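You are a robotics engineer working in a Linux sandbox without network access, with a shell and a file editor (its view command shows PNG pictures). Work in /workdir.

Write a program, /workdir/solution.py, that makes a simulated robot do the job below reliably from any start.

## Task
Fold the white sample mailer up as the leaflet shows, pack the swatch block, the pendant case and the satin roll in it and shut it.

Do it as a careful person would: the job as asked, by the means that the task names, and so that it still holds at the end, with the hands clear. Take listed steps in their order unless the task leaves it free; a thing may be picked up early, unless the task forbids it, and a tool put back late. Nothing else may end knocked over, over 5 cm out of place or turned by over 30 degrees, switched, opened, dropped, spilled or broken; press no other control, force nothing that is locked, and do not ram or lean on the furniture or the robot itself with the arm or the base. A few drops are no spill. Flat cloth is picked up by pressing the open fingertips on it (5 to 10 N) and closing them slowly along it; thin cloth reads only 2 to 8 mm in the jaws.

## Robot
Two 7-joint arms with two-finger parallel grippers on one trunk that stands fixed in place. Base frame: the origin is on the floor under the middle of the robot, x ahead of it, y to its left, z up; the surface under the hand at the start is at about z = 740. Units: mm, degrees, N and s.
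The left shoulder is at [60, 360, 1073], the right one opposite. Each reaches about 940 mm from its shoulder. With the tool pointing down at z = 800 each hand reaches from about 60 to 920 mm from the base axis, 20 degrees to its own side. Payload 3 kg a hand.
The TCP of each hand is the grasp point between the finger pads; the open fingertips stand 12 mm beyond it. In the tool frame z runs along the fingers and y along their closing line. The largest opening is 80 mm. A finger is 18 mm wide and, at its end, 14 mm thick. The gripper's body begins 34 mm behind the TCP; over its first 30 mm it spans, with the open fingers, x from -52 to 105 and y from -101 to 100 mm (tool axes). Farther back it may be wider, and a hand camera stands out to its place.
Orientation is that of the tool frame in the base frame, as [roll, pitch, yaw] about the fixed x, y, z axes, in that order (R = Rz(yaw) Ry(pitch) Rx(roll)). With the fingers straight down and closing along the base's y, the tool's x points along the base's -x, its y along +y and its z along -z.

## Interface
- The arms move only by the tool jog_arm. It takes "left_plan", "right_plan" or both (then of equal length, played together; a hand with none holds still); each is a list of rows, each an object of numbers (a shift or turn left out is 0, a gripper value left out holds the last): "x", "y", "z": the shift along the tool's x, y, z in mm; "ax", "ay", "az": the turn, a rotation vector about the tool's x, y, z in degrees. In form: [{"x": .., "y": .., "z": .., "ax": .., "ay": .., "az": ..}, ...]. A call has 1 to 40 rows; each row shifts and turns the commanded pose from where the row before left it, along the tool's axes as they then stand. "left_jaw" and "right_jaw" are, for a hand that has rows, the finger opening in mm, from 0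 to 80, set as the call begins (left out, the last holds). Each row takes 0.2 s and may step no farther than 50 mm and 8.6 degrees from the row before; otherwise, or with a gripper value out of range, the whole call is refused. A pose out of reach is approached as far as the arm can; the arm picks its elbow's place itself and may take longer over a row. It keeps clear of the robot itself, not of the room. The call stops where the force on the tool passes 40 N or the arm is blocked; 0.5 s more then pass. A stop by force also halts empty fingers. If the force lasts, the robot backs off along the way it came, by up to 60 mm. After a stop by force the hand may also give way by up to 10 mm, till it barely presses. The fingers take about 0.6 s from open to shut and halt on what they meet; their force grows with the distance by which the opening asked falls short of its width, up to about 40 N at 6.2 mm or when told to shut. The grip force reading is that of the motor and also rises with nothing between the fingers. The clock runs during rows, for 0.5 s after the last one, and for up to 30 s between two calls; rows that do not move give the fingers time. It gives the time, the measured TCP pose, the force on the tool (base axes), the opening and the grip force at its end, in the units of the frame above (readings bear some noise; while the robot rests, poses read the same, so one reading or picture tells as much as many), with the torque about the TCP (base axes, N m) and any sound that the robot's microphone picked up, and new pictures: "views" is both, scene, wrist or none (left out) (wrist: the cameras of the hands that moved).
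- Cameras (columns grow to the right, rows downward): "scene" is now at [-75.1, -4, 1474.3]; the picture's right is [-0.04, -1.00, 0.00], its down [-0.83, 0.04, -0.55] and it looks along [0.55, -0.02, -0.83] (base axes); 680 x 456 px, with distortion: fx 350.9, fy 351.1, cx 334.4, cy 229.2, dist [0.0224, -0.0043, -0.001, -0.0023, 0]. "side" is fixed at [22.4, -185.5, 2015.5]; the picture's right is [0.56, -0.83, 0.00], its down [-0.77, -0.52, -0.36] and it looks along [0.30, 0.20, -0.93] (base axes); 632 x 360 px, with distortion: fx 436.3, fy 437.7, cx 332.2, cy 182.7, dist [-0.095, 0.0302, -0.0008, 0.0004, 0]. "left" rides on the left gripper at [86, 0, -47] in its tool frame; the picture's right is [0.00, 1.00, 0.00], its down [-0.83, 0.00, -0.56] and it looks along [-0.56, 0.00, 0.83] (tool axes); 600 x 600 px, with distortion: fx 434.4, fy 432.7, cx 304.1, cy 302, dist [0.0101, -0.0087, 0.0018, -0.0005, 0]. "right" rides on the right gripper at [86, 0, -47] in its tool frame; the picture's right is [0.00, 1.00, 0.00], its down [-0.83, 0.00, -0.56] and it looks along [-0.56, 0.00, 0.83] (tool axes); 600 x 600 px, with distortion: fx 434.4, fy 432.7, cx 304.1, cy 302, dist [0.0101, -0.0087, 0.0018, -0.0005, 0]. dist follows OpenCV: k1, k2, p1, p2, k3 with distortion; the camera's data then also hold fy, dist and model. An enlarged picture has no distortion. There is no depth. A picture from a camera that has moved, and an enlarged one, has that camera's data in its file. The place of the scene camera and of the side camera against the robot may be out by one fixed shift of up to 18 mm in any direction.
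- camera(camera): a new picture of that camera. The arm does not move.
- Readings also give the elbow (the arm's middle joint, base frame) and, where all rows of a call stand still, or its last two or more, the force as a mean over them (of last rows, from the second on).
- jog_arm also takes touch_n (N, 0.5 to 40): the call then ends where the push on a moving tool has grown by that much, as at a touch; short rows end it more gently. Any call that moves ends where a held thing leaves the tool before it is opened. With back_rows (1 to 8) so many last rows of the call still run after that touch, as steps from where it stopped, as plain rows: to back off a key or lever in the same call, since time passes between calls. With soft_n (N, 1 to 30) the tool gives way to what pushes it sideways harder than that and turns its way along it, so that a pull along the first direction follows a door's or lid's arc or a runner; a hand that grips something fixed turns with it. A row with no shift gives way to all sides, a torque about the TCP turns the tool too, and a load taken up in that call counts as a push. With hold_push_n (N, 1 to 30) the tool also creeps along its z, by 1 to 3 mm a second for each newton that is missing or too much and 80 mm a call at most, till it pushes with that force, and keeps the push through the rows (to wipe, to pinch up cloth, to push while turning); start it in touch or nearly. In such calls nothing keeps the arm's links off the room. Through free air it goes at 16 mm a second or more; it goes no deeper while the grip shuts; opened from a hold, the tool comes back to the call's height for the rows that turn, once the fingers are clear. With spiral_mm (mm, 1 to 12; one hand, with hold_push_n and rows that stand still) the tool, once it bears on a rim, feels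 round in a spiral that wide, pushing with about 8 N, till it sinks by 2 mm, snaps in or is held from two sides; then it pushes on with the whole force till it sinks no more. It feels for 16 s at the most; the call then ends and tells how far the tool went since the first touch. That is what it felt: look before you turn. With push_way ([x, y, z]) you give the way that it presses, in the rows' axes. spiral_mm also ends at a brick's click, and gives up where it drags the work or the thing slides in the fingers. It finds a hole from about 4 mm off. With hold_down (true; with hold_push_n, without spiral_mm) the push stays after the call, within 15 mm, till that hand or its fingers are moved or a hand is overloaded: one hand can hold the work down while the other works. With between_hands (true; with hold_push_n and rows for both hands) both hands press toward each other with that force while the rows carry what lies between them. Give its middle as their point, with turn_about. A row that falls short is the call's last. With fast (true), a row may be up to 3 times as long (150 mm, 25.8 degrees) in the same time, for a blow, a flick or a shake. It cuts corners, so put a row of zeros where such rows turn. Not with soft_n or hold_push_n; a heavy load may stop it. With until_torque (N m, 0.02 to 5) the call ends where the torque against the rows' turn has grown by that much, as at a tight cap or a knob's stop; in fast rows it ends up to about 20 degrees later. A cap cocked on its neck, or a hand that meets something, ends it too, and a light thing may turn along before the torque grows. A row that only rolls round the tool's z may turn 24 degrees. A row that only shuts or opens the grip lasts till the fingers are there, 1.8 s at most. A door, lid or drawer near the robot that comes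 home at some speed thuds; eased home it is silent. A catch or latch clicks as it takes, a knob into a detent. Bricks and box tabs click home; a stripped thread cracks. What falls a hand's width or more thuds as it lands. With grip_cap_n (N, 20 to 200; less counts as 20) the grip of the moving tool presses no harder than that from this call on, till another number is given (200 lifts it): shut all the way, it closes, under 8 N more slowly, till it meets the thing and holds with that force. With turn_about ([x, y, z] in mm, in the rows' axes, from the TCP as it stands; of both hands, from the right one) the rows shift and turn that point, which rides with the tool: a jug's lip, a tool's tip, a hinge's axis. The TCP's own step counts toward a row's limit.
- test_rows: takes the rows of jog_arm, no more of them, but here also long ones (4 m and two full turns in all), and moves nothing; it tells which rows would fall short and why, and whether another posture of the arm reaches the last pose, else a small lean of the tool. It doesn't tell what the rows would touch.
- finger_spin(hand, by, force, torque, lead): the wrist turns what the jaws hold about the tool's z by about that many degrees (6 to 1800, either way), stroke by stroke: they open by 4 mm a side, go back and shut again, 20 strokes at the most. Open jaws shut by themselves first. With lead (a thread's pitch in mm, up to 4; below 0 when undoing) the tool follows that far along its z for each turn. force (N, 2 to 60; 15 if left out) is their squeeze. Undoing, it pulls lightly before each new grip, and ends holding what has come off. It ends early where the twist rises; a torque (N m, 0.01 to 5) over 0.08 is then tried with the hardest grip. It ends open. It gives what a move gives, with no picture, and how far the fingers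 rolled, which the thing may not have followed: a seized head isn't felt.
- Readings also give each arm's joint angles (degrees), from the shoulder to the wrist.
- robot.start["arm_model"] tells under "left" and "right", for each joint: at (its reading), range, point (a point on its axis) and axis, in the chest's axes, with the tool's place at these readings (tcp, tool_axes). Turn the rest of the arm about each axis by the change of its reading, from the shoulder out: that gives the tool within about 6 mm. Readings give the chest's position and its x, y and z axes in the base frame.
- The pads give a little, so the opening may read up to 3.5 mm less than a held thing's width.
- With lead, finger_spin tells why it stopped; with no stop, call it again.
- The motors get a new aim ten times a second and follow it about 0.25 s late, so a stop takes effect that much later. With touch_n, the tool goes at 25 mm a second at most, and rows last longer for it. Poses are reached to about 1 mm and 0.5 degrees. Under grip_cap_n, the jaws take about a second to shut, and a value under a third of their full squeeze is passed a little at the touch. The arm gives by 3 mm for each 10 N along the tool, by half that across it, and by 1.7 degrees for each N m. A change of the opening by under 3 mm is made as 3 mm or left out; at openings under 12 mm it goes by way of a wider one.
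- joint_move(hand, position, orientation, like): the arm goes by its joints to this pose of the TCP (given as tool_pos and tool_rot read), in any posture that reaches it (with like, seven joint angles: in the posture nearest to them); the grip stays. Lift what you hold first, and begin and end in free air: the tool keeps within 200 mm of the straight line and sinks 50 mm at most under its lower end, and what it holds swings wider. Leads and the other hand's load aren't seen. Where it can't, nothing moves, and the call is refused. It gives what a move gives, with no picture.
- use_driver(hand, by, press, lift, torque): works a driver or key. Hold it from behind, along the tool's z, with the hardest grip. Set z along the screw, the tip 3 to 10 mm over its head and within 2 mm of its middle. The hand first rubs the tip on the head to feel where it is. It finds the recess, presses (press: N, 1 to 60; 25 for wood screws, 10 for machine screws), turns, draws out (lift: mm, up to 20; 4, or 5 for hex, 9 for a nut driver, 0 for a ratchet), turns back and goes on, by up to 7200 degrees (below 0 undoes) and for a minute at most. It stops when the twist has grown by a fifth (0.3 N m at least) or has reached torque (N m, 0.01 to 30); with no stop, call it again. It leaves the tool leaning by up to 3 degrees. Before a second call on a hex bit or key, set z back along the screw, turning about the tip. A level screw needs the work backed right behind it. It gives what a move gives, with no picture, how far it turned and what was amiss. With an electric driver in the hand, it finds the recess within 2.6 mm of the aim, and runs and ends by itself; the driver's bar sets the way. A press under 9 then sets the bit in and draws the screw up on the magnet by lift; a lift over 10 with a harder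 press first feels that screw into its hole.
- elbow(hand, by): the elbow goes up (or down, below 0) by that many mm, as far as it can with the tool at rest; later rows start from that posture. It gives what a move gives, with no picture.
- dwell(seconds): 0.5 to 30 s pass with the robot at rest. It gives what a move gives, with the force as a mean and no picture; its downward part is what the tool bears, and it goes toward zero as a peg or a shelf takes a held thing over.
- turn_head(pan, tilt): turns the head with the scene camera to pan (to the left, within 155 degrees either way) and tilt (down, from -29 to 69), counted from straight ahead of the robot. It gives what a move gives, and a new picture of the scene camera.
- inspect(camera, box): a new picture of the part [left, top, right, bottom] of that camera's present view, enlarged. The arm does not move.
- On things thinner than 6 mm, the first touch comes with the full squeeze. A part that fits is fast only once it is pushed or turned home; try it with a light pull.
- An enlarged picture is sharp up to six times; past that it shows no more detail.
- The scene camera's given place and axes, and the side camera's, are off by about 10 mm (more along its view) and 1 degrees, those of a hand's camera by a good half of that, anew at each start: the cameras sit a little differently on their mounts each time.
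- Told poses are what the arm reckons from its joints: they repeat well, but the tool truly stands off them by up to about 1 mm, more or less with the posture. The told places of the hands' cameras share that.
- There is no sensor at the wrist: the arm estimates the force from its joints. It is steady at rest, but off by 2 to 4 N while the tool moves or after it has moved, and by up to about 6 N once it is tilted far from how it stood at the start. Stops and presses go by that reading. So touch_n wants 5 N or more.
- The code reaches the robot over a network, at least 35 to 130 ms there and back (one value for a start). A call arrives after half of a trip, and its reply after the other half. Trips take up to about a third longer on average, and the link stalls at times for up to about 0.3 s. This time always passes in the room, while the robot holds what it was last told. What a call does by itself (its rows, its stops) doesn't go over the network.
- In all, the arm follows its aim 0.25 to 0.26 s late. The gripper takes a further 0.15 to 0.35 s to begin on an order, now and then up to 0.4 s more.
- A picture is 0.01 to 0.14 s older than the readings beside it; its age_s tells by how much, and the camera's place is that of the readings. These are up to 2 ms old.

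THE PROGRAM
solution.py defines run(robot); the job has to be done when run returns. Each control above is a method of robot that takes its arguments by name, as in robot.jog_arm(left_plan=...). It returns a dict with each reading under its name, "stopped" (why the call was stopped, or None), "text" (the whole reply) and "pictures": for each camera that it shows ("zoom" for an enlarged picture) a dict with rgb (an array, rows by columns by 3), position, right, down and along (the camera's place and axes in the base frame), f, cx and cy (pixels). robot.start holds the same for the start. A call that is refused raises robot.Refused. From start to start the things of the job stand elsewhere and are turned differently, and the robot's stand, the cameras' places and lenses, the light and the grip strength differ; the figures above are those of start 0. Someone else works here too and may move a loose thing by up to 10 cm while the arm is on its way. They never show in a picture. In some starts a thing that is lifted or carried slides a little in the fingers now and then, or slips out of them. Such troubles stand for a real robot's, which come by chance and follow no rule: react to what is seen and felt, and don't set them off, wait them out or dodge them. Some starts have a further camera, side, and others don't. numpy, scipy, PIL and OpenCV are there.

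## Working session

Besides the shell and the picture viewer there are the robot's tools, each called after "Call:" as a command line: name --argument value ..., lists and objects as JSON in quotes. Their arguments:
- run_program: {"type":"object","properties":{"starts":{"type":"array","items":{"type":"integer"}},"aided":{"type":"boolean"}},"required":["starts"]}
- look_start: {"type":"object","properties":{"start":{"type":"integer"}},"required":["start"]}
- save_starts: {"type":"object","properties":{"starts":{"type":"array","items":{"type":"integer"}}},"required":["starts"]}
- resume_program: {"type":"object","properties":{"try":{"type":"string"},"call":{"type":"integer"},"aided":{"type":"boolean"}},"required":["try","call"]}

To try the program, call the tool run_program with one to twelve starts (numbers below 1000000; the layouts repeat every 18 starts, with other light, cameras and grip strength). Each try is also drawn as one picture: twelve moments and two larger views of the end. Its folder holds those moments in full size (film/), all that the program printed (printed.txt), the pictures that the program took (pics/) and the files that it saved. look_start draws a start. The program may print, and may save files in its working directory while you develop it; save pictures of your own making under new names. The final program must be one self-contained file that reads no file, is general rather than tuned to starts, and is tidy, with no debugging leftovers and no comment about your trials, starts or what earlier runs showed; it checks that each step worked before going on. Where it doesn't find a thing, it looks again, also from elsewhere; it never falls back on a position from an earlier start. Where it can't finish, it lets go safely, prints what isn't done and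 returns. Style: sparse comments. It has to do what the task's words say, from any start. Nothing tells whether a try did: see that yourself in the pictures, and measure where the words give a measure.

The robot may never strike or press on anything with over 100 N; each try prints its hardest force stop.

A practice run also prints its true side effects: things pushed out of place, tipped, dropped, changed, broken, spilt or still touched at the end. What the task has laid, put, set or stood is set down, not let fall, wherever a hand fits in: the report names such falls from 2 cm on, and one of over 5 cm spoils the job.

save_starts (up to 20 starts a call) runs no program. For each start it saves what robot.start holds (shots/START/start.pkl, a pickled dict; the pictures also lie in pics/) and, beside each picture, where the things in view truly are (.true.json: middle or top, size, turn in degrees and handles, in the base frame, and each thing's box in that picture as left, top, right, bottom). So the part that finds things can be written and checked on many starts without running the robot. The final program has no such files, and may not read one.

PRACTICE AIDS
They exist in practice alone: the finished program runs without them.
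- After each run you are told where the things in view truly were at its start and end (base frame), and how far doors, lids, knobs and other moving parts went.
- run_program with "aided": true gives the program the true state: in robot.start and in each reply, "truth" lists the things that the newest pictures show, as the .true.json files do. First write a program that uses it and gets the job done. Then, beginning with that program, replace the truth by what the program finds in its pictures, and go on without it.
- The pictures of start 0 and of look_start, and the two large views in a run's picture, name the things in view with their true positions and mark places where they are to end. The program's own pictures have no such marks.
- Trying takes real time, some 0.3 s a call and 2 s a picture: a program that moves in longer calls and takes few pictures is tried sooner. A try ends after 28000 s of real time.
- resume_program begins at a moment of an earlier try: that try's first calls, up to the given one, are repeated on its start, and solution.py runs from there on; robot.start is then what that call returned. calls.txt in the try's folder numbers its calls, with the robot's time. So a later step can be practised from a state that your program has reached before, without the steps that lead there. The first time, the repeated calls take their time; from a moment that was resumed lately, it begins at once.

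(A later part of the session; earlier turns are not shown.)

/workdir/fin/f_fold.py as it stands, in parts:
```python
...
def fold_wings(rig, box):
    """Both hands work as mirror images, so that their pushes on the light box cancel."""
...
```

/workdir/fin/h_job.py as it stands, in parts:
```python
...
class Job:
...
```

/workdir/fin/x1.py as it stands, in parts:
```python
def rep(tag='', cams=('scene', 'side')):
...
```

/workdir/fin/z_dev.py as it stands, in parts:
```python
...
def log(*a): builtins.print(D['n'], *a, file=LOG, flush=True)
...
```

Call:
run_program --starts '[3,5,6,8,10,11,12,13]' --aided true

```text
start 3: the program ran to its end; ended at 851 s after 438 calls; force stops 0; side effects: none; picture: runs/114_start3/film.png
truly, at the start (base frame, mm): white sample mailer middle [355.0, 95.0, 741.0], turned -101.0 degrees; swatch block middle [497.0, -161.0, 758.0], turned 12.0 degrees; white sample mailer inside top [359.0, 94.0, 743.0], turned -101.0 degrees; pendant case middle [510.0, -245.0, 758.0], turned 5.0 degrees; satin roll middle [522.0, -329.0, 758.0], turned 9.0 degrees; white sample mailer back wall middle [452.0, 76.0, 741.0], turned to -0.0 degrees (shut 90.0, open 0.0); mailing box lid middle [797.0, -336.0, 900.0], turned to 25.8 degrees (shut 0.0, open 125.0); white sample mailer lid middle [546.0, 58.0, 741.0], turned to 0.0 degrees (shut 90.0, open 0.0); white sample mailer left lid wing middle [572.0, 172.0, 741.0], turned to 0.0 degrees (shut 90.0, open 0.0); white sample mailer left back ear middle [477.0, 211.0, 741.0], turned to 0.0 degrees (shut 90.0, open 0.0); white sample mailer right lid wing middle [527.0, -57.0, 741.0], turned to 0.0 degrees (shut 90.0, open 0.0); white sample mailer right back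 ear middle [424.0, -58.0, 741.0], turned to 0.0 degrees (shut 90.0, open 0.0); white sample mailer tuck flap middle [637.0, 40.0, 741.0], turned to 0.0 degrees (shut 90.0, open 0.0); white sample mailer left outer wall middle [381.0, 228.0, 741.0], turned to 0.0 degrees (shut 90.0, open 0.0); white sample mailer right outer wall middle [329.0, -37.0, 741.0], turned to 0.0 degrees (shut 90.0, open 0.0); white sample mailer left wall top middle [387.0, 257.0, 741.0], turned to 0.0 degrees (shut 90.0, open 0.0)
truly, at the end (base frame, mm): white sample mailer middle [516.0, 256.0, 741.0], turned -137.0 degrees; swatch block middle [559.0, 290.0, 752.0], turned -44.0 degrees; white sample mailer inside top [519.0, 253.0, 743.0], turned -137.0 degrees; pendant case middle [476.0, 261.0, 752.0], turned -53.0 degrees; satin roll middle [511.0, 208.0, 752.0], turned -32.0 degrees; white sample mailer front wall middle [467.0, 308.0, 768.0], turned to 90.0 degrees (shut 90.0, open 0.0); white sample mailer left front ear middle [566.0, 357.0, 767.0], turned to 89.6 degrees (shut 90.0, open 0.0)
truly, parts that move: white sample mailer back wall turns from 90 (shut) to 0 (open) degrees: -0 at the start, -0 to 134.9 on the way, 89.7 at the end; mailing box lid turns from 0 (shut) to 125 (open) degrees: 25.8 at the start, 25.8 to 25.8 on the way, 25.8 at the end; white sample mailer lid turns from 90 (shut) to 0 (open) degrees: 0 at the start, -33.2 to 24.3 on the way, -14.8 at the end; white sample mailer left lid wing turns from 90 (shut) to 0 (open) degrees: 0 at the start, 0 to 138.9 on the way, 73.5 at the end; white sample mailer left back ear turns from 90 (shut) to 0 (open) degrees: 0 at the start, -1.3 to 170.1 on the way, 89.6 at the end; white sample mailer right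 lid wing turns from 90 (shut) to 0 (open) degrees: 0 at the start, 0 to 92.7 on the way, 47.1 at the end; white sample mailer right back ear turns from 90 (shut) to 0 (open) degrees: 0 at the start, -1.3 to 170.8 on the way, 89.6 at the end; white sample mailer tuck flap turns from 90 (shut) to 0 (open) degrees: 0 at the start, -0.8 to 4 on the way, -0.2 at the end
Backing out: a place is out of reach
Backing out: a place is out of reach
Stopped: it did not work in several tries. Not done: fold the wings of the lid; shut the lid.

start 5: the program ran to its end; ended at 635 s after 336 calls; force stops 2, the hardest at 44 N; side effects: none; picture: runs/114_start5/film.png
truly, at the start (base frame, mm): white sample mailer middle [424.0, 171.0, 741.0], turned -112.0 degrees; swatch block middle [413.0, -383.0, 758.0], turned -161.0 degrees; white sample mailer inside top [428.0, 169.0, 743.0], turned -112.0 degrees; pendant case middle [389.0, -302.0, 758.0], turned -168.0 degrees; satin roll middle [365.0, -220.0, 758.0], turned -164.0 degrees; mailing box lid middle [782.0, -315.0, 900.0], turned to 25.6 degrees (shut 0.0, open 125.0); white sample mailer left lid wing middle [651.0, 203.0, 741.0], turned to 0.0 degrees (shut 90.0, open 0.0); white sample mailer lid middle [604.0, 97.0, 741.0], turned to 0.0 degrees (shut 90.0, open 0.0); sample board middle [389.0, -302.0, 744.0], turned -164.0 degrees; white sample mailer tuck flap middle [690.0, 61.0, 741.0], turned to 0.0 degrees (shut 90.0, open 0.0); white sample mailer left back ear middle [566.0, 260.0, 741.0], turned to 0.0 degrees (shut 90.0, open 0.0); white sample mailer back wall middle [515.0, 133.0, 741.0], turned to -0.0 degrees (shut 90.0, open 0.0); leaflet middle [917.0, 97.0, 873.0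], turned -88.0 degrees; white sample mailer right lid wing middle [563.0, -12.0, 741.0], turned to 0.0 degrees (shut 90.0, open 0.0); mailing box middle [785.0, -315.0, 781.0], turned 89.0 degrees; white sample mailer left outer wall middle [476.0, 295.0, 741.0], turned to 0.0 degrees (shut 90.0, open 0.0)
truly, at the end (base frame, mm): white sample mailer middle [441.0, 222.0, 741.0], turned -89.0 degrees; swatch block middle [413.0, -383.0, 758.0], turned -161.0 degrees; white sample mailer inside top [445.0, 222.0, 743.0], turned -89.0 degrees; pendant case middle [389.0, -302.0, 758.0], turned -168.0 degrees; satin roll middle [365.0, -220.0, 758.0], turned -164.0 degrees; white sample mailer left inner wall middle [436.0, 416.0, 742.0], turned to -0.0 degrees (shut 90.0, open 0.0); white sample mailer left wall top middle [437.0, 387.0, 742.0], turned to 0.0 degrees (shut 90.0, open 0.0); white sample mailer left front ear middle [392.0, 330.0, 773.0], turned to 83.9 degrees (shut 90.0, open 0.0); white sample mailer left back ear middle [506.0, 341.0, 780.0], turned to 67.7 degrees (shut 90.0, open 0.0); white sample mailer left outer wall middle [437.0, 357.0, 742.0], turned to 0.1 degrees (shut 90.0, open 0.0); white sample mailer left lid wing middle [613.0, 343.0, 809.0], turned to -0.3 degrees (shut 90.0, open 0.0); orange t-shirt middle [571.0, 818.0, 776.0], its own corners (two of the hem, then the upper outer ends) [[575.0, 739.0, 745.0], [567.0, 811.0, 745.0], [669.0, 867.0, 745.0], [494.0, 763.0, 745.0]], the middle of its top edge [593.0, 902.0, 749.0], 20% lying open
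truly, parts that move: mailing box lid turns from 0 (shut) to 125 (open) degrees: 25.6 at the start, 25.6 to 25.6 on the way, 25.6 at the end; white sample mailer left lid wing turns from 90 (shut) to 0 (open) degrees: 0 at the start, -0.3 to 0.2 on the way, -0.3 at the end; white sample mailer lid turns from 90 (shut) to 0 (open) degrees: 0 at the start, -40.6 to 25.5 on the way, -21.4 at the end; white sample mailer tuck flap turns from 90 (shut) to 0 (open) degrees: 0 at the start, -1.1 to 4.4 on the way, -0.8 at the end; white sample mailer left back ear turns from 90 (shut) to 0 (open) degrees: 0 at the start, -1.7 to 170.1 on the way, 67.7 at the end; white sample mailer back wall turns from 90 (shut) to 0 (open) degrees: -0 at the start, -0 to 135.2 on the way, 45.4 at the end; white sample mailer right lid wing turns from 90 (shut) to 0 (open) degrees: 0 at the start, 0 to 1 on the way, 0.8 at the end; white sample mailer left outer wall turns from 90 (shut) to 0 (open) degrees: 0 at the start, 0 to 0.3 on the way, 0.1 at the end
Backing out: the tabs of the right side do not go home
Backing out: stopped in row 7 (right hand): the force on the tool passed its limit at 44 N (the readings are from after the stop); the commanded pose is now the measured one
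Backing out: stopped in row 3 (left hand): the force on the tool passed its limit at 40 N (the readings are from after the stop); the commanded pose is now the measured one
Stopped: it did not work in several tries. Not done: fold the ears in and lock the right side; lock the left side; pack the samples; fold the wings of the lid; shut the lid.

start 6: the program ran to its end; ended at 680 s after 371 calls; force stops 0; side effects: none; picture: runs/114_start6/film.png
truly, at the start (base frame, mm): white sample mailer middle [379.0, 141.0, 741.0], turned -79.0 degrees; swatch block middle [524.0, -168.0, 758.0], turned -88.0 degrees; white sample mailer inside top [383.0, 142.0, 743.0], turned -79.0 degrees; pendant case middle [439.0, -167.0, 758.0], turned -95.0 degrees; satin roll middle [354.0, -166.0, 758.0], turned -91.0 degrees; white sample mailer back wall middle [475.0, 159.0, 741.0], turned to -0.0 degrees (shut 90.0, open 0.0); white sample mailer lid middle [570.0, 178.0, 741.0], turned to 0.0 degrees (shut 90.0, open 0.0); white sample mailer left back ear middle [448.0, 294.0, 741.0], turned to 0.0 degrees (shut 90.0, open 0.0); sample board middle [439.0, -167.0, 744.0], turned -91.0 degrees; white sample mailer left lid wing middle [551.0, 293.0, 741.0], turned to 0.0 degrees (shut 90.0, open 0.0); white sample mailer left outer wall middle [353.0, 274.0, 741.0], turned to 0.0 degrees (shut 90.0, open 0.0); mailing box lid middle [787.0, -341.0, 900.0], turned to 25.6 degrees (shut 0.0, open 125.0); white sample mailer right back ear middle [500.0, 25.0, 741.0], turned to 0.0 degrees (shut 90.0, open 0.0); white sample mailer right lid wing middle [595.0, 64.0, 741.0], turned to 0.0 degrees (shut 90.0, open 0.0); white sample mailer left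 wall top middle [348.0, 303.0, 741.0], turned to 0.0 degrees (shut 90.0, open 0.0); white sample mailer tuck flap middle [661.0, 195.0, 741.0], turned to 0.0 degrees (shut 90.0, open 0.0)
truly, at the end (base frame, mm): white sample mailer middle [461.0, 201.0, 741.0], turned -100.0 degrees; swatch block middle [377.0, -126.0, 758.0], turned -76.0 degrees; white sample mailer inside top [465.0, 200.0, 743.0], turned -100.0 degrees; pendant case middle [438.0, -166.0, 758.0], turned -94.0 degrees; satin roll middle [335.0, -167.0, 758.0], turned -92.0 degrees; white sample mailer left lid wing middle [568.0, 300.0, 865.0], turned to 0.1 degrees (shut 90.0, open 0.0); white sample mailer left wall top middle [479.0, 304.0, 794.0], turned to 94.0 degrees (shut 90.0, open 0.0); white sample mailer left front ear middle [439.0, 311.0, 767.0], turned to 89.6 degrees (shut 90.0, open 0.0); white sample mailer left outer wall middle [479.0, 308.0, 768.0], turned to 89.5 degrees (shut 90.0, open 0.0); white sample mailer left inner wall middle [478.0, 301.0, 768.0], turned to 85.2 degrees (shut 90.0, open 0.0)
truly, parts that move: white sample mailer back wall turns from 90 (shut) to 0 (open) degrees: -0 at the start, -0 to 134.4 on the way, 89.3 at the end; white sample mailer lid turns from 90 (shut) to 0 (open) degrees: 0 at the start, -30.5 to 26.6 on the way, -12.9 at the end; white sample mailer left back ear turns from 90 (shut) to 0 (open) degrees: 0 at the start, -0.8 to 170.1 on the way, 89.6 at the end; white sample mailer left lid wing turns from 90 (shut) to 0 (open) degrees: 0 at the start, 0 to 0.2 on the way, 0.1 at the end; white sample mailer left outer wall turns from 90 (shut) to 0 (open) degrees: 0 at the start, 0 to 90.5 on the way, 89.5 at the end;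 mailing box lid turns from 0 (shut) to 125 (open) degrees: 25.6 at the start, 25.6 to 25.6 on the way, 25.6 at the end; white sample mailer right back ear turns from 90 (shut) to 0 (open) degrees: 0 at the start, -0.8 to 168.2 on the way, 89.6 at the end; white sample mailer right lid wing turns from 90 (shut) to 0 (open) degrees: 0 at the start, 0 to 0.2 on the way, 0.2 at the end
Backing out: stopped in row 8 (right hand): the held thing left the tool; the commanded pose is now the measured one
Backing out: something is in the way of taking the swatch block
Backing out: something is in the way of taking the swatch block
Backing out: something is in the way of taking the swatch block
Stopped: it did not work in several tries. Not done: pack the samples; fold the wings of the lid; shut the lid.

start 8: the program ran to its end; ended at 896 s after 457 calls; force stops 1, the hardest at 44 N; side effects: none; picture: runs/114_start8/film.png
truly, at the start (base frame, mm): white sample mailer middle [387.0, 131.0, 741.0], turned -116.0 degrees; swatch block middle [483.0, -194.0, 758.0], turned -78.0 degrees; white sample mailer inside top [390.0, 129.0, 743.0], turned -116.0 degrees; pendant case middle [399.0, -208.0, 758.0], turned -85.0 degrees; satin roll middle [315.0, -221.0, 758.0], turned -81.0 degrees; white sample mailer left back ear middle [533.0, 212.0, 741.0], turned to 0.0 degrees (shut 90.0, open 0.0); white sample mailer left lid wing middle [615.0, 150.0, 741.0], turned to 0.0 degrees (shut 90.0, open 0.0); white sample mailer left outer wall middle [445.0, 253.0, 741.0], turned to 0.0 degrees (shut 90.0, open 0.0); white sample mailer left wall top middle [458.0, 279.0, 741.0], turned to 0.0 degrees (shut 90.0, open 0.0); white sample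 mailer back wall middle [475.0, 88.0, 741.0], turned to -0.0 degrees (shut 90.0, open 0.0); white sample mailer left inner wall middle [471.0, 306.0, 741.0], turned to 0.0 degrees (shut 90.0, open 0.0); sample board middle [399.0, -208.0, 744.0], turned -81.0 degrees; white sample mailer lid middle [562.0, 47.0, 741.0], turned to 0.0 degrees (shut 90.0, open 0.0); leaflet middle [823.0, 173.0, 873.0], turned -78.0 degrees; white sample mailer tuck flap middle [646.0, 7.0, 741.0], turned to 0.0 degrees (shut 90.0, open 0.0); white sample mailer left front ear middle [359.0, 296.0, 741.0], turned to -0.0 degrees (shut 90.0, open 0.0)
truly, at the end (base frame, mm): white sample mailer middle [470.0, 207.0, 741.0], turned -94.0 degrees; white sample mailer inside top [474.0, 207.0, 743.0], turned -94.0 degrees; satin roll middle [495.0, 161.0, 752.0], turned 6.0 degrees; white sample mailer left wall top middle [477.0, 312.0, 794.0], turned to 93.0 degrees (shut 90.0, open 0.0); orange t-shirt middle [521.0, 818.0, 776.0], its own corners (two of the hem, then the upper outer ends) [[525.0, 739.0, 745.0], [517.0, 811.0, 745.0], [619.0, 867.0, 745.0], [444.0, 763.0, 745.0]], the middle of its top edge [543.0, 902.0, 749.0], 20% lying open; white sample mailer left front ear middle [438.0, 315.0, 767.0], turned to 89.6 degrees (shut 90.0, open 0.0); white sample mailer left outer wall middle [478.0, 315.0, 768.0], turned to 89.5 degrees (shut 90.0, open 0.0); garment tub middle [530.0, 815.0, 782.0], turned 0.0 degrees; white sample mailer left lid wing middle [474.0, 302.0, 775.0], turned to 94.6 degrees (shut 90.0, open 0.0); white sample mailer left inner wall middle [477.0, 308.0, 768.0], turned to 86.2 degrees (shut 90.0, open 0.0)
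truly, parts that move: white sample mailer left back ear turns from 90 (shut) to 0 (open) degrees: 0 at the start, -0.8 to 171.6 on the way, 89.6 at the end; white sample mailer left lid wing turns from 90 (shut) to 0 (open) degrees: 0 at the start, -0.2 to 172 on the way, 94.6 at the end; white sample mailer left outer wall turns from 90 (shut) to 0 (open) degrees: 0 at the start, 0 to 90.5 on the way, 89.5 at the end; white sample mailer left wall top turns from 90 (shut) to 0 (open) degrees: 0 at the start, 0 to 99 on the way, 93 at the end; white sample mailer back wall turns from 90 (shut) to 0 (open) degrees: -0 at the start, -0 to 134.5 on the way, 90.8 at the end; white sample mailer left inner wall turns from 90 (shut) to 0 (open) degrees: 0 at the start, 0 to 107.4 on the way, 86.2 at the end; white sample mailer lid turns from 90 (shut) to 0 (open) degrees: 0 at the start, -32.7 to 89.1 on the way, 89.1 at the end; white sample mailer tuck flap turns from 90 (shut) to 0 (open) degrees: 0 at the start, -1.2 to 113.4 on the way, 90.4 at the end
Backing out: stopped in row 6 (right hand): the force on the tool passed its limit at 44 N (the readings are from after the stop); the commanded pose is now the measured one
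The mailer is folded, packed and shut.

start 10: the program ran to its end; ended at 856 s after 443 calls; force stops 0; side effects: none; picture: runs/114_start10/film.png
truly, at the start (base frame, mm): white sample mailer middle [397.0, 76.0, 741.0], turned -79.0 degrees; swatch block middle [347.0, -269.0, 758.0], turned 23.0 degrees; white sample mailer inside top [401.0, 77.0, 743.0], turned -79.0 degrees; pendant case middle [377.0, -348.0, 758.0], turned 16.0 degrees; satin roll middle [407.0, -428.0, 758.0], turned 20.0 degrees; sample board middle [377.0, -348.0, 744.0], turned 20.0 degrees; white sample mailer right lid wing middle [613.0, -2.0, 741.0], turned to 0.0 degrees (shut 90.0, open 0.0); leaflet middle [850.0, 40.0, 873.0], turned -90.0 degrees; white sample mailer lid middle [588.0, 112.0, 741.0], turned to 0.0 degrees (shut 90.0, open 0.0); white sample mailer right back ear middle [517.0, -40.0, 741.0], turned to 0.0 degrees (shut 90.0, open 0.0); white sample mailer tuck flap middle [679.0, 130.0, 741.0], turned to 0.0 degrees (shut 90.0, open 0.0); white sample mailer back wall middle [493.0, 94.0, 741.0], turned to -0.0 degrees (shut 90.0, open 0.0); mailing box lid middle [718.0, -389.0, 900.0], turned to 25.8 degrees (shut 0.0, open 125.0); white sample mailer right outer wall middle [422.0, -57.0, 741.0], turned to 0.0 degrees (shut 90.0, open 0.0); white sample mailer left lid wing middle [569.0, 227.0, 741.0], turned to 0.0 degrees (shut 90.0, open 0.0); white sample mailer right inner wall middle [433.0, -115.0, 741.0], turned to 0.0 degrees (shut 90.0, open 0.0)
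truly, at the end (base frame, mm): white sample mailer middle [463.0, 244.0, 741.0], turned -91.0 degrees; swatch block middle [464.0, 287.0, 752.0], turned 0.0 degrees; white sample mailer inside top [467.0, 244.0, 743.0], turned -91.0 degrees; pendant case middle [433.0, 204.0, 752.0], turned -1.0 degrees; satin roll middle [495.0, 200.0, 752.0], turned -42.0 degrees; white sample mailer left wall top middle [464.0, 349.0, 794.0], turned to 92.7 degrees (shut 90.0, open 0.0); orange t-shirt middle [520.0, 768.0, 776.0], its own corners (two of the hem, then the upper outer ends) [[525.0, 689.0, 745.0], [517.0, 761.0, 745.0], [619.0, 818.0, 745.0], [444.0, 713.0, 745.0]], the middle of its top edge [543.0, 852.0, 749.0], 20% lying open; white sample mailer left front ear middle [425.0, 349.0, 767.0], turned to 89.6 degrees (shut 90.0, open 0.0); white sample mailer left outer wall middle [464.0, 352.0, 768.0], turned to 89.5 degrees (shut 90.0, open 0.0); garment tub middle [530.0, 765.0, 782.0], turned 0.0 degrees; white sample mailer left lid wing middle [462.0, 339.0, 775.0], turned to 94.2 degrees (shut 90.0, open 0.0); white sample mailer left inner wall middle [464.0, 345.0, 768.0], turned to 86.5 degrees (shut 90.0, open 0.0); sample board middle [377.0, -348.0, 744.0], turned 20.0 degrees; white sample mailer left back ear middle [503.0, 348.0, 766.0], turned to 89.6 degrees (shut 90.0, open 0.0); mailing box lid middle [718.0, -389.0, 900.0], turned to 25.8 degrees (shut 0.0, open 125.0)
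truly, parts that move: white sample mailer right lid wing turns from 90 (shut) to 0 (open) degrees: 0 at the start, 0 to 172 on the way, 95.3 at the end; white sample mailer lid turns from 90 (shut) to 0 (open) degrees: 0 at the start, -34.9 to 89.1 on the way, 89.1 at the end; white sample mailer right back ear turns from 90 (shut) to 0 (open) degrees: 0 at the start, -1.1 to 170.9 on the way, 89.6 at the end; white sample mailer tuck flap turns from 90 (shut) to 0 (open) degrees: 0 at the start, -1.1 to 108.4 on the way, 90.5 at the end; white sample mailer back wall turns from 90 (shut) to 0 (open) degrees: -0 at the start, -0 to 134.8 on the way, 90.9 at the end; mailing box lid turns from 0 (shut) to 125 (open) degrees: 25.8 at the start, 25.8 to 25.8 on the way, 25.8 at the end; white sample mailer right outer wall turns from 90 (shut) to 0 (open) degrees: 0 at the start, -0.1 to 90.6 on the way, 89.5 at the end; white sample mailer left lid wing turns from 90 (shut) to 0 (open) degrees: 0 at the start, 0 to 172 on the way, 94.2 at the end
The mailer is folded, packed and shut.

start 11: the program ran to its end; ended at 312 s after 163 calls; force stops 1, the hardest at 40 N; side effects: none; picture: runs/114_start11/film.png
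truly, at the start (base frame, mm): white sample mailer middle [411.0, 187.0, 741.0], turned -75.0 degrees; swatch block middle [536.0, -131.0, 758.0], turned -83.0 degrees; white sample mailer inside top [415.0, 188.0, 743.0], turned -75.0 degrees; pendant case middle [451.0, -137.0, 758.0], turned -90.0 degrees; satin roll middle [366.0, -144.0, 758.0], turned -86.0 degrees; white sample mailer back wall middle [506.0, 212.0, 741.0], turned to -0.0 degrees (shut 90.0, open 0.0); white sample mailer lid middle [599.0, 236.0, 741.0], turned to 0.0 degrees (shut 90.0, open 0.0); white sample mailer left back ear middle [470.0, 344.0, 741.0], turned to 0.0 degrees (shut 90.0, open 0.0); white sample mailer left outer wall middle [377.0, 318.0, 741.0], turned to 0.0 degrees (shut 90.0, open 0.0); white sample mailer right back ear middle [539.0, 79.0, 741.0], turned to 0.0 degrees (shut 90.0, open 0.0); white sample mailer right outer wall middle [445.0, 57.0, 741.0], turned to 0.0 degrees (shut 90.0, open 0.0); white sample mailer front wall middle [316.0, 163.0, 741.0], turned to 0.0 degrees (shut 90.0, open 0.0); sample board middle [451.0, -137.0, 744.0], turned -86.0 degrees; white sample mailer left wall top middle [369.0, 347.0, 741.0], turned to 0.0 degrees (shut 90.0, open 0.0); white sample mailer left lid wing middle [573.0, 350.0, 741.0], turned to 0.0 degrees (shut 90.0, open 0.0); white sample mailer right lid wing middle [631.0, 124.0, 741.0], turned to 0.0 degrees (shut 90.0, open 0.0)
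truly, at the end (base frame, mm): white sample mailer middle [446.0, 149.0, 741.0], turned -14.0 degrees; swatch block middle [536.0, -131.0, 758.0], turned -83.0 degrees; white sample mailer inside top [447.0, 153.0, 743.0], turned -14.0 degrees; pendant case middle [451.0, -137.0, 758.0], turned -90.0 degrees; satin roll middle [366.0, -144.0, 758.0], turned -86.0 degrees; white sample mailer tuck flap middle [496.0, 345.0, 912.0], turned to 0.8 degrees (shut 90.0, open 0.0); white sample mailer left lid wing middle [371.0, 326.0, 837.0], turned to 0.1 degrees (shut 90.0, open 0.0); white sample mailer lid middle [483.0, 295.0, 835.0], turned to 14.8 degrees (shut 90.0, open 0.0)
truly, parts that move: white sample mailer back wall turns from 90 (shut) to 0 (open) degrees: -0 at the start, -0 to 92.4 on the way, 41.4 at the end; white sample mailer lid turns from 90 (shut) to 0 (open) degrees: 0 at the start, 0 to 28.5 on the way, 14.8 at the end; white sample mailer left back ear turns from 90 (shut) to 0 (open) degrees: 0 at the start, 0 to 0.1 on the way, 0.1 at the end; white sample mailer left outer wall turns from 90 (shut) to 0 (open) degrees: 0 at the start, 0 to 0.1 on the way, 0.1 at the end; white sample mailer right back ear turns from 90 (shut) to 0 (open) degrees: 0 at the start, 0 to 0.2 on the way, 0.2 at the end; white sample mailer right outer wall turns from 90 (shut) to 0 (open) degrees: 0 at the start, 0 to 0.2 on the way, 0.1 at the end; white sample mailer front wall turns from 90 (shut) to 0 (open) degrees: 0 at the start, 0 to 135.2 on the way, 71.1 at the end; white sample mailer left wall top turns from 90 (shut) to 0 (open) degrees: 0 at the start, 0 to 0 on the way, -0 at the end
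Backing out: the fingertip meets nothing
Backing out: the fingertip meets nothing
Stopped: it did not work in several tries. Not done: fold the back wall up; fold the ears in and lock the right side; lock the left side; pack the samples; fold the wings of the lid; shut the lid.

start 12: the program ran to its end; ended at 578 s after 305 calls; force stops 0; side effects: none; picture: runs/114_start12/film.png
truly, at the start (base frame, mm): white sample mailer middle [392.0, 53.0, 741.0], turned -113.0 degrees; swatch block middle [328.0, -416.0, 758.0], turned 140.0 degrees; white sample mailer inside top [395.0, 51.0, 743.0], turned -113.0 degrees; pendant case middle [385.0, -353.0, 758.0], turned 133.0 degrees; satin roll middle [443.0, -291.0, 758.0], turned 137.0 degrees; white sample mailer back wall middle [482.0, 15.0, 741.0], turned to -0.0 degrees (shut 90.0, open 0.0); white sample mailer lid middle [571.0, -23.0, 741.0], turned to 0.0 degrees (shut 90.0, open 0.0); white sample mailer right back ear middle [428.0, -111.0, 741.0], turned to 0.0 degrees (shut 90.0, open 0.0); white sample mailer right lid wing middle [528.0, -131.0, 741.0], turned to 0.0 degrees (shut 90.0, open 0.0); white sample mailer right outer wall middle [339.0, -71.0, 741.0], turned to 0.0 degrees (shut 90.0, open 0.0); white sample mailer left back ear middle [534.0, 141.0, 741.0], turned to 0.0 degrees (shut 90.0, open 0.0); white sample mailer left lid wing middle [619.0, 83.0, 741.0], turned to 0.0 degrees (shut 90.0, open 0.0); white sample mailer tuck flap middle [656.0, -59.0, 741.0], turned to 0.0 degrees (shut 90.0, open 0.0); white sample mailer right wall top middle [327.0, -99.0, 741.0], turned to 0.0 degrees (shut 90.0, open 0.0); sample board middle [385.0, -353.0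, 744.0], turned 137.0 degrees; white sample mailer right inner wall middle [316.0, -126.0, 741.0], turned to 0.0 degrees (shut 90.0, open 0.0)
truly, at the end (base frame, mm): white sample mailer middle [465.0, 207.0, 741.0], turned -93.0 degrees; swatch block middle [328.0, -416.0, 758.0], turned 140.0 degrees; white sample mailer inside top [469.0, 207.0, 743.0], turned -93.0 degrees; pendant case middle [385.0, -353.0, 758.0], turned 133.0 degrees; satin roll middle [443.0, -291.0, 758.0], turned 137.0 degrees; white sample mailer left lid wing middle [565.0, 318.0, 864.0], turned to 0.0 degrees (shut 90.0, open 0.0); orange t-shirt middle [520.0, 768.0, 776.0], its own corners (two of the hem, then the upper outer ends) [[525.0, 689.0, 745.0], [517.0, 761.0, 745.0], [619.0, 818.0, 745.0], [444.0, 713.0, 745.0]], the middle of its top edge [543.0, 852.0, 749.0], 20% lying open; garment tub middle [530.0, 765.0, 782.0], turned 0.0 degrees; white sample mailer left wall top middle [470.0, 312.0, 794.0], turned to 93.9 degrees (shut 90.0, open 0.0); sample board middle [385.0, -353.0, 744.0], turned 137.0 degrees; white sample mailer left front ear middle [431.0, 314.0, 767.0], turned to 89.6 degrees (shut 90.0, open 0.0); white sample mailer left outer wall middle [470.0, 315.0, 768.0], turned to 89.5 degrees (shut 90.0, open 0.0); white sample mailer left inner wall middle [470.0, 308.0, 768.0], turned to 85.3 degrees (shut 90.0, open 0.0); white sample mailer left back ear middle [510.0, 310.0, 767.0], turned to 89.6 degrees (shut 90.0, open 0.0)
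truly, parts that move: white sample mailer back wall turns from 90 (shut) to 0 (open) degrees: -0 at the start, -0 to 131.5 on the way, 89.2 at the end; white sample mailer lid turns from 90 (shut) to 0 (open) degrees: 0 at the start, -34.2 to 24.7 on the way, -16.6 at the end; white sample mailer right back ear turns from 90 (shut) to 0 (open) degrees: 0 at the start, -0.9 to 171.5 on the way, 89.6 at the end; white sample mailer right lid wing turns from 90 (shut) to 0 (open) degrees: 0 at the start, 0 to 0.1 on the way, 0.1 at the end; white sample mailer right outer wall turns from 90 (shut) to 0 (open) degrees: 0 at the start, -0.1 to 90.6 on the way, 89.5 at the end; white sample mailer left back ear turns from 90 (shut) to 0 (open) degrees: 0 at the start, -0.9 to 170.7 on the way, 89.6 at the end; white sample mailer left lid wing turns from 90 (shut) to 0 (open) degrees: 0 at the start, 0 to 0.2 on the way, 0 at the end; white sample mailer tuck flap turns from 90 (shut) to 0 (open) degrees: 0 at the start, -1.1 to 4.3 on the way, -0.8 at the end
Backing out: the swatch block is out of reach
Backing out: the swatch block is out of reach
Backing out: the swatch block is out of reach
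Backing out: the swatch block is out of reach
Stopped: it did not work in several tries. Not done: pack the samples; fold the wings of the lid; shut the lid.

start 13: the program ran to its end; ended at 913 s after 478 calls; force stops 2, the hardest at 40 N; side effects: none; picture: runs/114_start13/film.png
truly, at the start (base frame, mm): white sample mailer middle [392.0, 124.0, 741.0], turned -78.0 degrees; swatch block middle [400.0, -334.0, 758.0], turned -171.0 degrees; white sample mailer inside top [396.0, 125.0, 743.0], turned -78.0 degrees; pendant case middle [391.0, -250.0, 758.0], turned -178.0 degrees; satin roll middle [382.0, -165.0, 758.0], turned -174.0 degrees; white sample mailer lid middle [582.0, 165.0, 741.0], turned to 0.0 degrees (shut 90.0, open 0.0); white sample mailer tuck flap middle [673.0, 185.0, 741.0], turned to 0.0 degrees (shut 90.0, open 0.0); white sample mailer right lid wing middle [610.0, 52.0, 741.0], turned to 0.0 degrees (shut 90.0, open 0.0); white sample mailer back wall middle [488.0, 145.0, 741.0], turned to -0.0 degrees (shut 90.0, open 0.0); mailing box lid middle [759.0, -417.0, 900.0], turned to 25.8 degrees (shut 0.0, open 125.0); leaflet middle [864.0, 65.0, 873.0], turned -98.0 degrees; white sample mailer left lid wing middle [560.0, 279.0, 741.0], turned to 0.0 degrees (shut 90.0, open 0.0); white sample mailer right back ear middle [516.0, 10.0, 741.0], turned to 0.0 degrees (shut 90.0, open 0.0); sample board middle [391.0, -250.0, 744.0], turned -174.0 degrees; white sample mailer left back ear middle [458.0, 278.0, 741.0], turned to 0.0 degrees (shut 90.0, open 0.0); white sample mailer right outer wall middle [421.0, -8.0, 741.0], turned to 0.0 degrees (shut 90.0, open 0.0)
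truly, at the end (base frame, mm): white sample mailer middle [462.0, 204.0, 741.0], turned -93.0 degrees; swatch block middle [465.0, 245.0, 752.0], turned 177.0 degrees; white sample mailer inside top [466.0, 204.0, 743.0], turned -93.0 degrees; pendant case middle [430.0, 166.0, 752.0], turned -96.0 degrees; satin roll middle [487.0, 159.0, 752.0], turned -146.0 degrees; white sample mailer left wall top middle [468.0, 309.0, 794.0], turned to 93.0 degrees (shut 90.0, open 0.0); white sample mailer left front ear middle [428.0, 311.0, 767.0], turned to 89.6 degrees (shut 90.0, open 0.0); white sample mailer left outer wall middle [468.0, 313.0, 768.0], turned to 89.5 degrees (shut 90.0, open 0.0); white sample mailer left lid wing middle [465.0, 300.0, 775.0], turned to 93.7 degrees (shut 90.0, open 0.0); white sample mailer left inner wall middle [468.0, 306.0, 768.0], turned to 86.2 degrees (shut 90.0, open 0.0); white sample mailer left back ear middle [507.0, 307.0, 766.0], turned to 89.6 degrees (shut 90.0, open 0.0)
truly, parts that move: white sample mailer lid turns from 90 (shut) to 0 (open) degrees: 0 at the start, -33.6 to 88.9 on the way, 88.9 at the end; white sample mailer tuck flap turns from 90 (shut) to 0 (open) degrees: 0 at the start, -1.2 to 111.2 on the way, 90.6 at the end; white sample mailer right lid wing turns from 90 (shut) to 0 (open) degrees: 0 at the start, 0 to 172 on the way, 93.7 at the end; white sample mailer back wall turns from 90 (shut) to 0 (open) degrees: -0 at the start, -0 to 134 on the way, 90.8 at the end; mailing box lid turns from 0 (shut) to 125 (open) degrees: 25.8 at the start, 25.8 to 25.8 on the way, 25.8 at the end; white sample mailer left lid wing turns from 90 (shut) to 0 (open) degrees: 0 at the start, 0 to 172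 on the way, 93.7 at the end; white sample mailer right back ear turns from 90 (shut) to 0 (open) degrees: 0 at the start, -0.8 to 170.4 on the way, 89.6 at the end; white sample mailer left back ear turns from 90 (shut) to 0 (open) degrees: 0 at the start, -0.8 to 170.8 on the way, 89.6 at the end
Backing out: stopped in row 5 (right hand): the force on the tool passed its limit at 40 N (the readings are from after the stop); the commanded pose is now the measured one
Backing out: stopped in row 6 (right hand): the force on the tool passed its limit at 40 N (the readings are from after the stop); the commanded pose is now the measured one
The mailer is folded, packed and shut.
```

```bash
cd /workdir; W=150 fin/lg 8 'PRINT|STOP.*limit|REFUSED|FRONT|SHORT'
```

```text
== runs/114_start10 443 856.2 s joint_move
44 FRONT 16:4.3 21:3.4
443 PRINT The mailer is folded, packed and shut.
== runs/114_start11 163 311.6 s joint_move
45 FRONT 16:4.7 21:3.2
94 STOP stopped in row 4 (right hand): the force on the tool passed its limit at 40 N (the reading
126 PRINT Backing out: the fingertip meets nothing
154 PRINT Backing out: the fingertip meets nothing
163 PRINT Stopped: it did not work in several tries. Not done: fold the back wall up; fold the ears in and lock the right side; lock the left side; pa
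== runs/114_start12 305 577.6 s joint_move
44 FRONT 16:4.3 21:3.6
290 PRINT Backing out: the swatch block is out of reach
294 PRINT Backing out: the swatch block is out of reach
298 PRINT Backing out: the swatch block is out of reach
302 PRINT Backing out: the swatch block is out of reach
305 PRINT Stopped: it did not work in several tries. Not done: pack the samples; fold the wings of the lid; shut the lid.
== runs/114_start13 478 912.6 s joint_move
44 FRONT 16:3.8 21:3.6
375 STOP stopped in row 5 (right hand): the force on the tool passed its limit at 40 N (the reading
375 PRINT Backing out: stopped in row 5 (right hand): the force on the tool passed its limit at 40 N (the readings are from after the stop); the comma
401 STOP stopped in row 6 (right hand): the force on the tool passed its limit at 40 N (the reading
401 PRINT Backing out: stopped in row 6 (right hand): the force on the tool passed its limit at 40 N (the readings are from after the stop); the comma
478 PRINT The mailer is folded, packed and shut.
== runs/114_start3 436 851.2 s joint_move
44 FRONT 16:3.7 21:3.8
415 REFUSED joint_move was refused: it found no way there; nothing moved left [ 712.  304. 1040.]
417 SHORT ['left hand out of reach, approached as far as the arm can: row 1 (row 1: the arm is stretched; short by 6.0 mm and 0.0 degrees)']
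417 PRINT Backing out: a place is out of reach
429 REFUSED joint_move was refused: it found no way there; nothing moved left [ 711.  304. 1040.]
431 SHORT ['left hand out of reach, approached as far as the arm can: row 1 (row 1: the arm is stretched; short by 4.0 mm and 0.0 degrees)']
431 PRINT Backing out: a place is out of reach
438 PRINT Stopped: it did not work in several tries. Not done: fold the wings of the lid; shut the lid.
== runs/114_start5 336 635.2 s joint_move
44 FRONT 16:5.3 21:3.3
260 PRINT Backing out: the tabs of the right side do not go home
296 STOP stopped in row 7 (right hand): the force on the tool passed its limit at 44 N (the reading
301 PRINT Backing out: stopped in row 7 (right hand): the force on the tool passed its limit at 44 N (the readings are from after the stop); the comma
328 STOP stopped in row 3 (left hand): the force on the tool passed its limit at 40 N (the readings
328 PRINT Backing out: stopped in row 3 (left hand): the force on the tool passed its limit at 40 N (the readings are from after the stop); the comman
336 PRINT Stopped: it did not work in several tries. Not done: fold the ears in and lock the right side; lock the left side; pack the samples; fold th
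== runs/114_start6 371 680.0 s joint_move
45 FRONT 16:4.5 21:2.8
316 PRINT Backing out: stopped in row 8 (right hand): the held thing left the tool; the commanded pose is now the measured one
333 PRINT Backing out: something is in the way of taking the swatch block
349 PRINT Backing out: something is in the way of taking the swatch block
365 PRINT Backing out: something is in the way of taking the swatch block
371 PRINT Stopped: it did not work in several tries. Not done: pack the samples; fold the wings of the lid; shut the lid.
== runs/114_start8 457 896.4 s joint_move
45 FRONT 16:4.0 21:3.4
378 STOP stopped in row 6 (right hand): the force on the tool passed its limit at 44 N (the reading
378 PRINT Backing out: stopped in row 6 (right hand): the force on the tool passed its limit at 44 N (the readings are from after the stop); the comma
457 PRINT The mailer is folded, packed and shut.
```

```bash
cd /workdir; sed -n '/raise_back/,$p' runs/114_start11/log.txt | cut -c1-170; sed -n '78,100p' runs/114_start11/calls.txt | tr '\n' ';'; echo; echo; sed -n '/bend_wings/,$p' runs/114_start3/log.txt | cut -c1-170; grep -B12 'bend_wings' runs/114_start3/log.txt | cut -c1-170
```

```text
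52 > raise_back
52 > carry 197 -15
66 FIT left q0.94 [459. 196.] -15 mv [-1. -2.] err [-0.8 -0.5] -0.3 F 76/76
67 > pin_for_back right
75 > fold_back left right
84 EDGE 0.3
94 STOP stopped in row 4 (right hand): the force on the tool passed its limit at 40 N (the reading
106 FIT left q0.24 [455. 168.] -19 mv [  3. -28.] err [ 1.8 15.2] -5.3 F 77/76 B 90/41 lid 4/15
106 FIT left q0.94 [447. 153.] -14 mv [ -0. -45.] err [-0.8 -1.2] -0.4 F 75/76 B 40/41 lid 16/15
107 > pin_for_back right
115 > fold_back left right
126 PRINT Backing out: the fingertip meets nothing
134 FIT left q0.95 [446. 150.] -15 mv [-0. -3.] err [-0.9 -0.9] -0.7 F 72/72 B 41/41 lid 16/15
135 > pin_for_back right
143 > fold_back left right
154 PRINT Backing out: the fingertip meets nothing
162 FIT left q0.95 [445. 148.] -15 mv [-0. -2.] err [-0.8 -0.9] -0.9 F 71/71 B 41/41 lid 15/15
163 PRINT Stopped: it did not work in several tries. Not done: fold the back wall up; fold the ears in and lock the right side; lock the left side; pack the samples; fold
78 147.5 s jog_arm;79 149.0 s jog_arm;80 149.8 s jog_arm;81 151.2 s jog_arm;82 152.1 s jog_arm;83 152.9 s jog_arm;84 154.3 s jog_arm;85 158.0 s jog_arm;86 160.0 s jog_arm;87 161.5 s jog_arm;88 165.7 s jog_arm;89 167.1 s jog_arm;90 170.2 s jog_arm;91 174.1 s jog_arm;92 177.5 s jog_arm;93 179.9 s jog_arm;94 181.3 s jog_arm;95 183.3 s jog_arm;96 186.2 s jog_arm;97 189.3 s jog_arm;98 195.4 s jog_arm;99 196.3 s jog_arm;100 198.1 s jog_arm;

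376 > bend_wings
376 > fold_wings
403 FIT left q0.15 [465. 203.] -101 mv [-2. -0.] err [ 62.  -39.7] 36.1 lid -4/-15 Lw 102/74 Lt 89/94 Rw 95/47
403 FIT left q0.24 [475. 294.] -137 mv [-94.  -6.] err [  3.6 -55.6] 0.1 lid 17/-15 Lw 2/74 Lt 89/94 Rw 95/47
405 FIT left q0.15 [465. 202.] -101 mv [-2. -0.] err [ 62.1 -39.9] 36.4 lid -5/-15 Lw 102/74 Lt 89/94 Rw 95/47
405 FIT left q0.28 [483. 287.] -137 mv [-88.   2.] err [  3.  -45.3] -0.0 lid -45/-15 Lw 103/74 Lt 89/94 Rw 52/47
407 FIT left q0.13 [466. 199.] -101 mv [1. 1.] err [ 65.6 -38. ] 35.6 lid 21/-15 Lw 58/74 Lt 89/94 Rw 0/47
407 FIT left q0.70 [516. 255.] -137 mv [-63.  40.] err [0.7 0.2] -0.1 lid -13/-15 Lw 73/74 Lt 89/94 Rw 48/47
409 FIT left q0.81 [515. 258.] -137 mv [-1. -3.] err [-0.7 -2.5] -0.0 lid -15/-15 Lw 79/74 Lt 89/94 Rw 47/47
410 > fold_wings
415 REFUSED joint_move was refused: it found no way there; nothing moved left [ 712.  304. 1040.]
417 SHORT ['left hand out of reach, approached as far as the arm can: row 1 (row 1: the arm is stretched; short by 6.0 mm and 0.0 degrees)']
417 PRINT Backing out: a place is out of reach
423 FIT left q0.76 [514. 258.] -137 mv [ 1. -0.] err [ 0.6 -2.7] 0.0 lid -14/-15 Lw 75/74 Lt 89/94 Rw 48/47
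424 > fold_wings
429 REFUSED joint_move was refused: it found no way there; nothing moved left [ 711.  304. 1040.]
431 SHORT ['left hand out of reach, approached as far as the arm can: row 1 (row 1: the arm is stretched; short by 4.0 mm and 0.0 degrees)']
431 PRINT Backing out: a place is out of reach
437 FIT left q0.74 [514. 258.] -137 mv [ 0. -0.] err [ 0.6 -2.9] -0.0 lid -15/-15 Lw 74/74 Lt 89/94 Rw 48/47
438 PRINT Stopped: it did not work in several tries. Not done: fold the wings of the lid; shut the lid.
351 SPOT swatch [474. 243.] top 764  box [-43.   2.] err [-1.6  0.6] 3 a -1
351 SPOT pendan [430. 165.] top 764  box [ 41. -29.] err [-1.5  1.4] 3 a -0
352 > pack satin roll
357 SPOT satin  [ 522. -327.] top 769  box [509. 148.] err [-0.1  2.4] 2 a 0
359 SPOT satin  [ 522. -326.] top 768  box [509. 148.] err [0.4 2.7] 1 a 0
359 > pick right satin roll
364   < pick None ('r', [509.2, 148.6, 17.7], 51.1)
367 > set_down right satin roll
375 FIT left q0.73 [465. 201.] -100 mv [0. 0.] err [-1.2 -2.1] -0.1 lid -16/-16 Lt 89/94
375 SPOT swatch [474. 243.] top 764  box [-43.   2.] err [-1.5  0.6] 3 a -1
375 SPOT pendan [430. 165.] top 764  box [ 41. -29.] err [-1.5  1.5] 3 a -0
375 SPOT satin  [488. 155.] top 766  box [41. 30.] err [-3.4  2.3] 5 a -0
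376 > bend_wings
```

```bash
cd /workdir; sed -n '376,404p' runs/114_start3/calls.txt | tr '\n' ';'; ls runs/114_start3/film; grep -v -E 'FIT|SPOT' runs/114_start3/printed.txt | head; cd fin; cp x_common.py x1.py; cat >> x1.py <<'E'
def run(robot):
    j = Job(robot); left, right, box = j.left, j.right, j.box
    mv = j.rig.move
    def m(paths, **k):
        r = mv(paths, **k)
        if len(paths) == 2: rep(str(len(paths[left])), ('scene',))
        return r
    j.rig.move = m
    try: fold_wings(j.rig, box)
    except Trouble as e: log(e)
WATCH = ('lid', 'left wing', 'right wing')
E
./mk run=114_start3 at=fold_wings extra=x1.py
```

```text
376 695.8 s joint_move;377 697.6 s jog_arm;378 700.7 s joint_move;379 702.1 s jog_arm;380 704.6 s jog_arm;381 707.5 s joint_move;382 708.9 s jog_arm;383 710.2 s jog_arm;384 714.6 s jog_arm;385 717.4 s jog_arm;386 719.4 s jog_arm;387 721.1 s jog_arm;388 722.1 s jog_arm;389 723.9 s jog_arm;390 726.7 s jog_arm;391 728.2 s jog_arm;392 730.0 s jog_arm;393 732.4 s jog_arm;394 733.7 s jog_arm;395 735.5 s jog_arm;396 738.9 s jog_arm;397 739.8 s jog_arm;398 741.2 s jog_arm;399 744.1 s joint_move;400 745.4 s jog_arm;401 748.7 s joint_move;402 751.3 s joint_move;403 751.3 s camera;404 761.4 s joint_move;00_0s.png
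01_31s.png
02_50s.png
03_96s.png
04_137s.png
05_230s.png
06_327s.png
07_481s.png
08_565s.png
09_635s.png
10_710s.png
11_851s.png
Backing out: a place is out of reach
Backing out: a place is out of reach
Stopped: it did not work in several tries. Not done: fold the wings of the lid; shut the lid.
resume 114_start3 376
```

Call:
resume_program --try "114_start3" --call 376 --aided true

```text
start 3: the program ran to its end; ended at 743 s after 36 calls; force stops 0; side effects: none; picture: runs/115_start3/film.png
truly, at the start (base frame, mm): white sample mailer middle [355.0, 95.0, 741.0], turned -101.0 degrees; swatch block middle [497.0, -161.0, 758.0], turned 12.0 degrees; white sample mailer inside top [359.0, 94.0, 743.0], turned -101.0 degrees; pendant case middle [510.0, -245.0, 758.0], turned 5.0 degrees; satin roll middle [522.0, -329.0, 758.0], turned 9.0 degrees; white sample mailer back wall middle [452.0, 76.0, 741.0], turned to -0.0 degrees (shut 90.0, open 0.0); mailing box lid middle [797.0, -336.0, 900.0], turned to 25.8 degrees (shut 0.0, open 125.0); white sample mailer lid middle [546.0, 58.0, 741.0], turned to 0.0 degrees (shut 90.0, open 0.0); white sample mailer left lid wing middle [572.0, 172.0, 741.0], turned to 0.0 degrees (shut 90.0, open 0.0); white sample mailer left back ear middle [477.0, 211.0, 741.0], turned to 0.0 degrees (shut 90.0, open 0.0); white sample mailer right lid wing middle [527.0, -57.0, 741.0], turned to 0.0 degrees (shut 90.0, open 0.0); white sample mailer right back ear middle [424.0, -58.0, 741.0], turned to 0.0 degrees (shut 90.0, open 0.0); white sample mailer tuck flap middle [637.0, 40.0, 741.0], turned to 0.0 degrees (shut 90.0, open 0.0); white sample mailer left outer wall middle [381.0,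 228.0, 741.0], turned to 0.0 degrees (shut 90.0, open 0.0); white sample mailer right outer wall middle [329.0, -37.0, 741.0], turned to 0.0 degrees (shut 90.0, open 0.0); white sample mailer left wall top middle [387.0, 257.0, 741.0], turned to 0.0 degrees (shut 90.0, open 0.0)
truly, at the end (base frame, mm): white sample mailer middle [469.0, 212.0, 741.0], turned -101.0 degrees; swatch block middle [477.0, 255.0, 752.0], turned -11.0 degrees; white sample mailer inside top [473.0, 211.0, 743.0], turned -101.0 degrees; pendant case middle [429.0, 179.0, 752.0], turned -13.0 degrees; satin roll middle [489.0, 166.0, 752.0], turned 7.0 degrees; white sample mailer left lid wing middle [558.0, 292.0, 870.0], turned to 95.6 degrees (shut 90.0, open 0.0); white sample mailer right lid wing middle [523.0, 105.0, 870.0], turned to 95.4 degrees (shut 90.0, open 0.0); white sample mailer left wall top middle [488.0, 315.0, 794.0], turned to 93.9 degrees (shut 90.0, open 0.0); white sample mailer left back ear middle [527.0, 308.0, 767.0], turned to 89.6 degrees (shut 90.0, open 0.0); white sample mailer right wall top middle [450.0, 108.0, 794.0], turned to 91.0 degrees (shut 90.0, open 0.0); white sample mailer right back ear middle [489.0, 101.0, 767.0], turned to 89.6 degrees (shut 90.0, open 0.0); white sample mailer left outer wall middle [489.0, 318.0, 768.0], turned to 89.5 degrees (shut 90.0, open 0.0); white sample mailer left inner wall middle [487.0, 311.0, 768.0], turned to 85.3 degrees (shut 90.0, open 0.0); white sample mailer lid middle [558.0, 195.0, 862.0], turned to -15.5 degrees (shut 90.0, open 0.0); white sample mailer right outer wall middle [449.0, 105.0, 768.0], turned to 89.5 degrees (shut 90.0, open 0.0); white sample mailer tuck flap middle [583.0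, 190.0, 951.0], turned to -0.2 degrees (shut 90.0, open 0.0)
truly, parts that move: white sample mailer back wall turns from 90 (shut) to 0 (open) degrees: -0 at the start, -0 to 134.9 on the way, 89.8 at the end; mailing box lid turns from 0 (shut) to 125 (open) degrees: 25.8 at the start, 25.8 to 25.8 on the way, 25.8 at the end; white sample mailer lid turns from 90 (shut) to 0 (open) degrees: 0 at the start, -33.2 to 24.3 on the way, -15.5 at the end; white sample mailer left lid wing turns from 90 (shut) to 0 (open) degrees: 0 at the start, 0 to 172 on the way, 95.6 at the end; white sample mailer left back ear turns from 90 (shut) to 0 (open) degrees: 0 at the start, -1.3 to 170.1 on the way, 89.6 at the end; white sample mailer right lid wing turns from 90 (shut) to 0 (open) degrees: 0 at the start, 0 to 172 on the way, 95.4 at the end; white sample mailer right back ear turns from 90 (shut) to 0 (open) degrees: 0 at the start, -1.3 to 170.8 on the way, 89.6 at the end; white sample mailer tuck flap turns from 90 (shut) to 0 (open) degrees: 0 at the start, -0.8 to 4 on the way, -0.2 at the end
```

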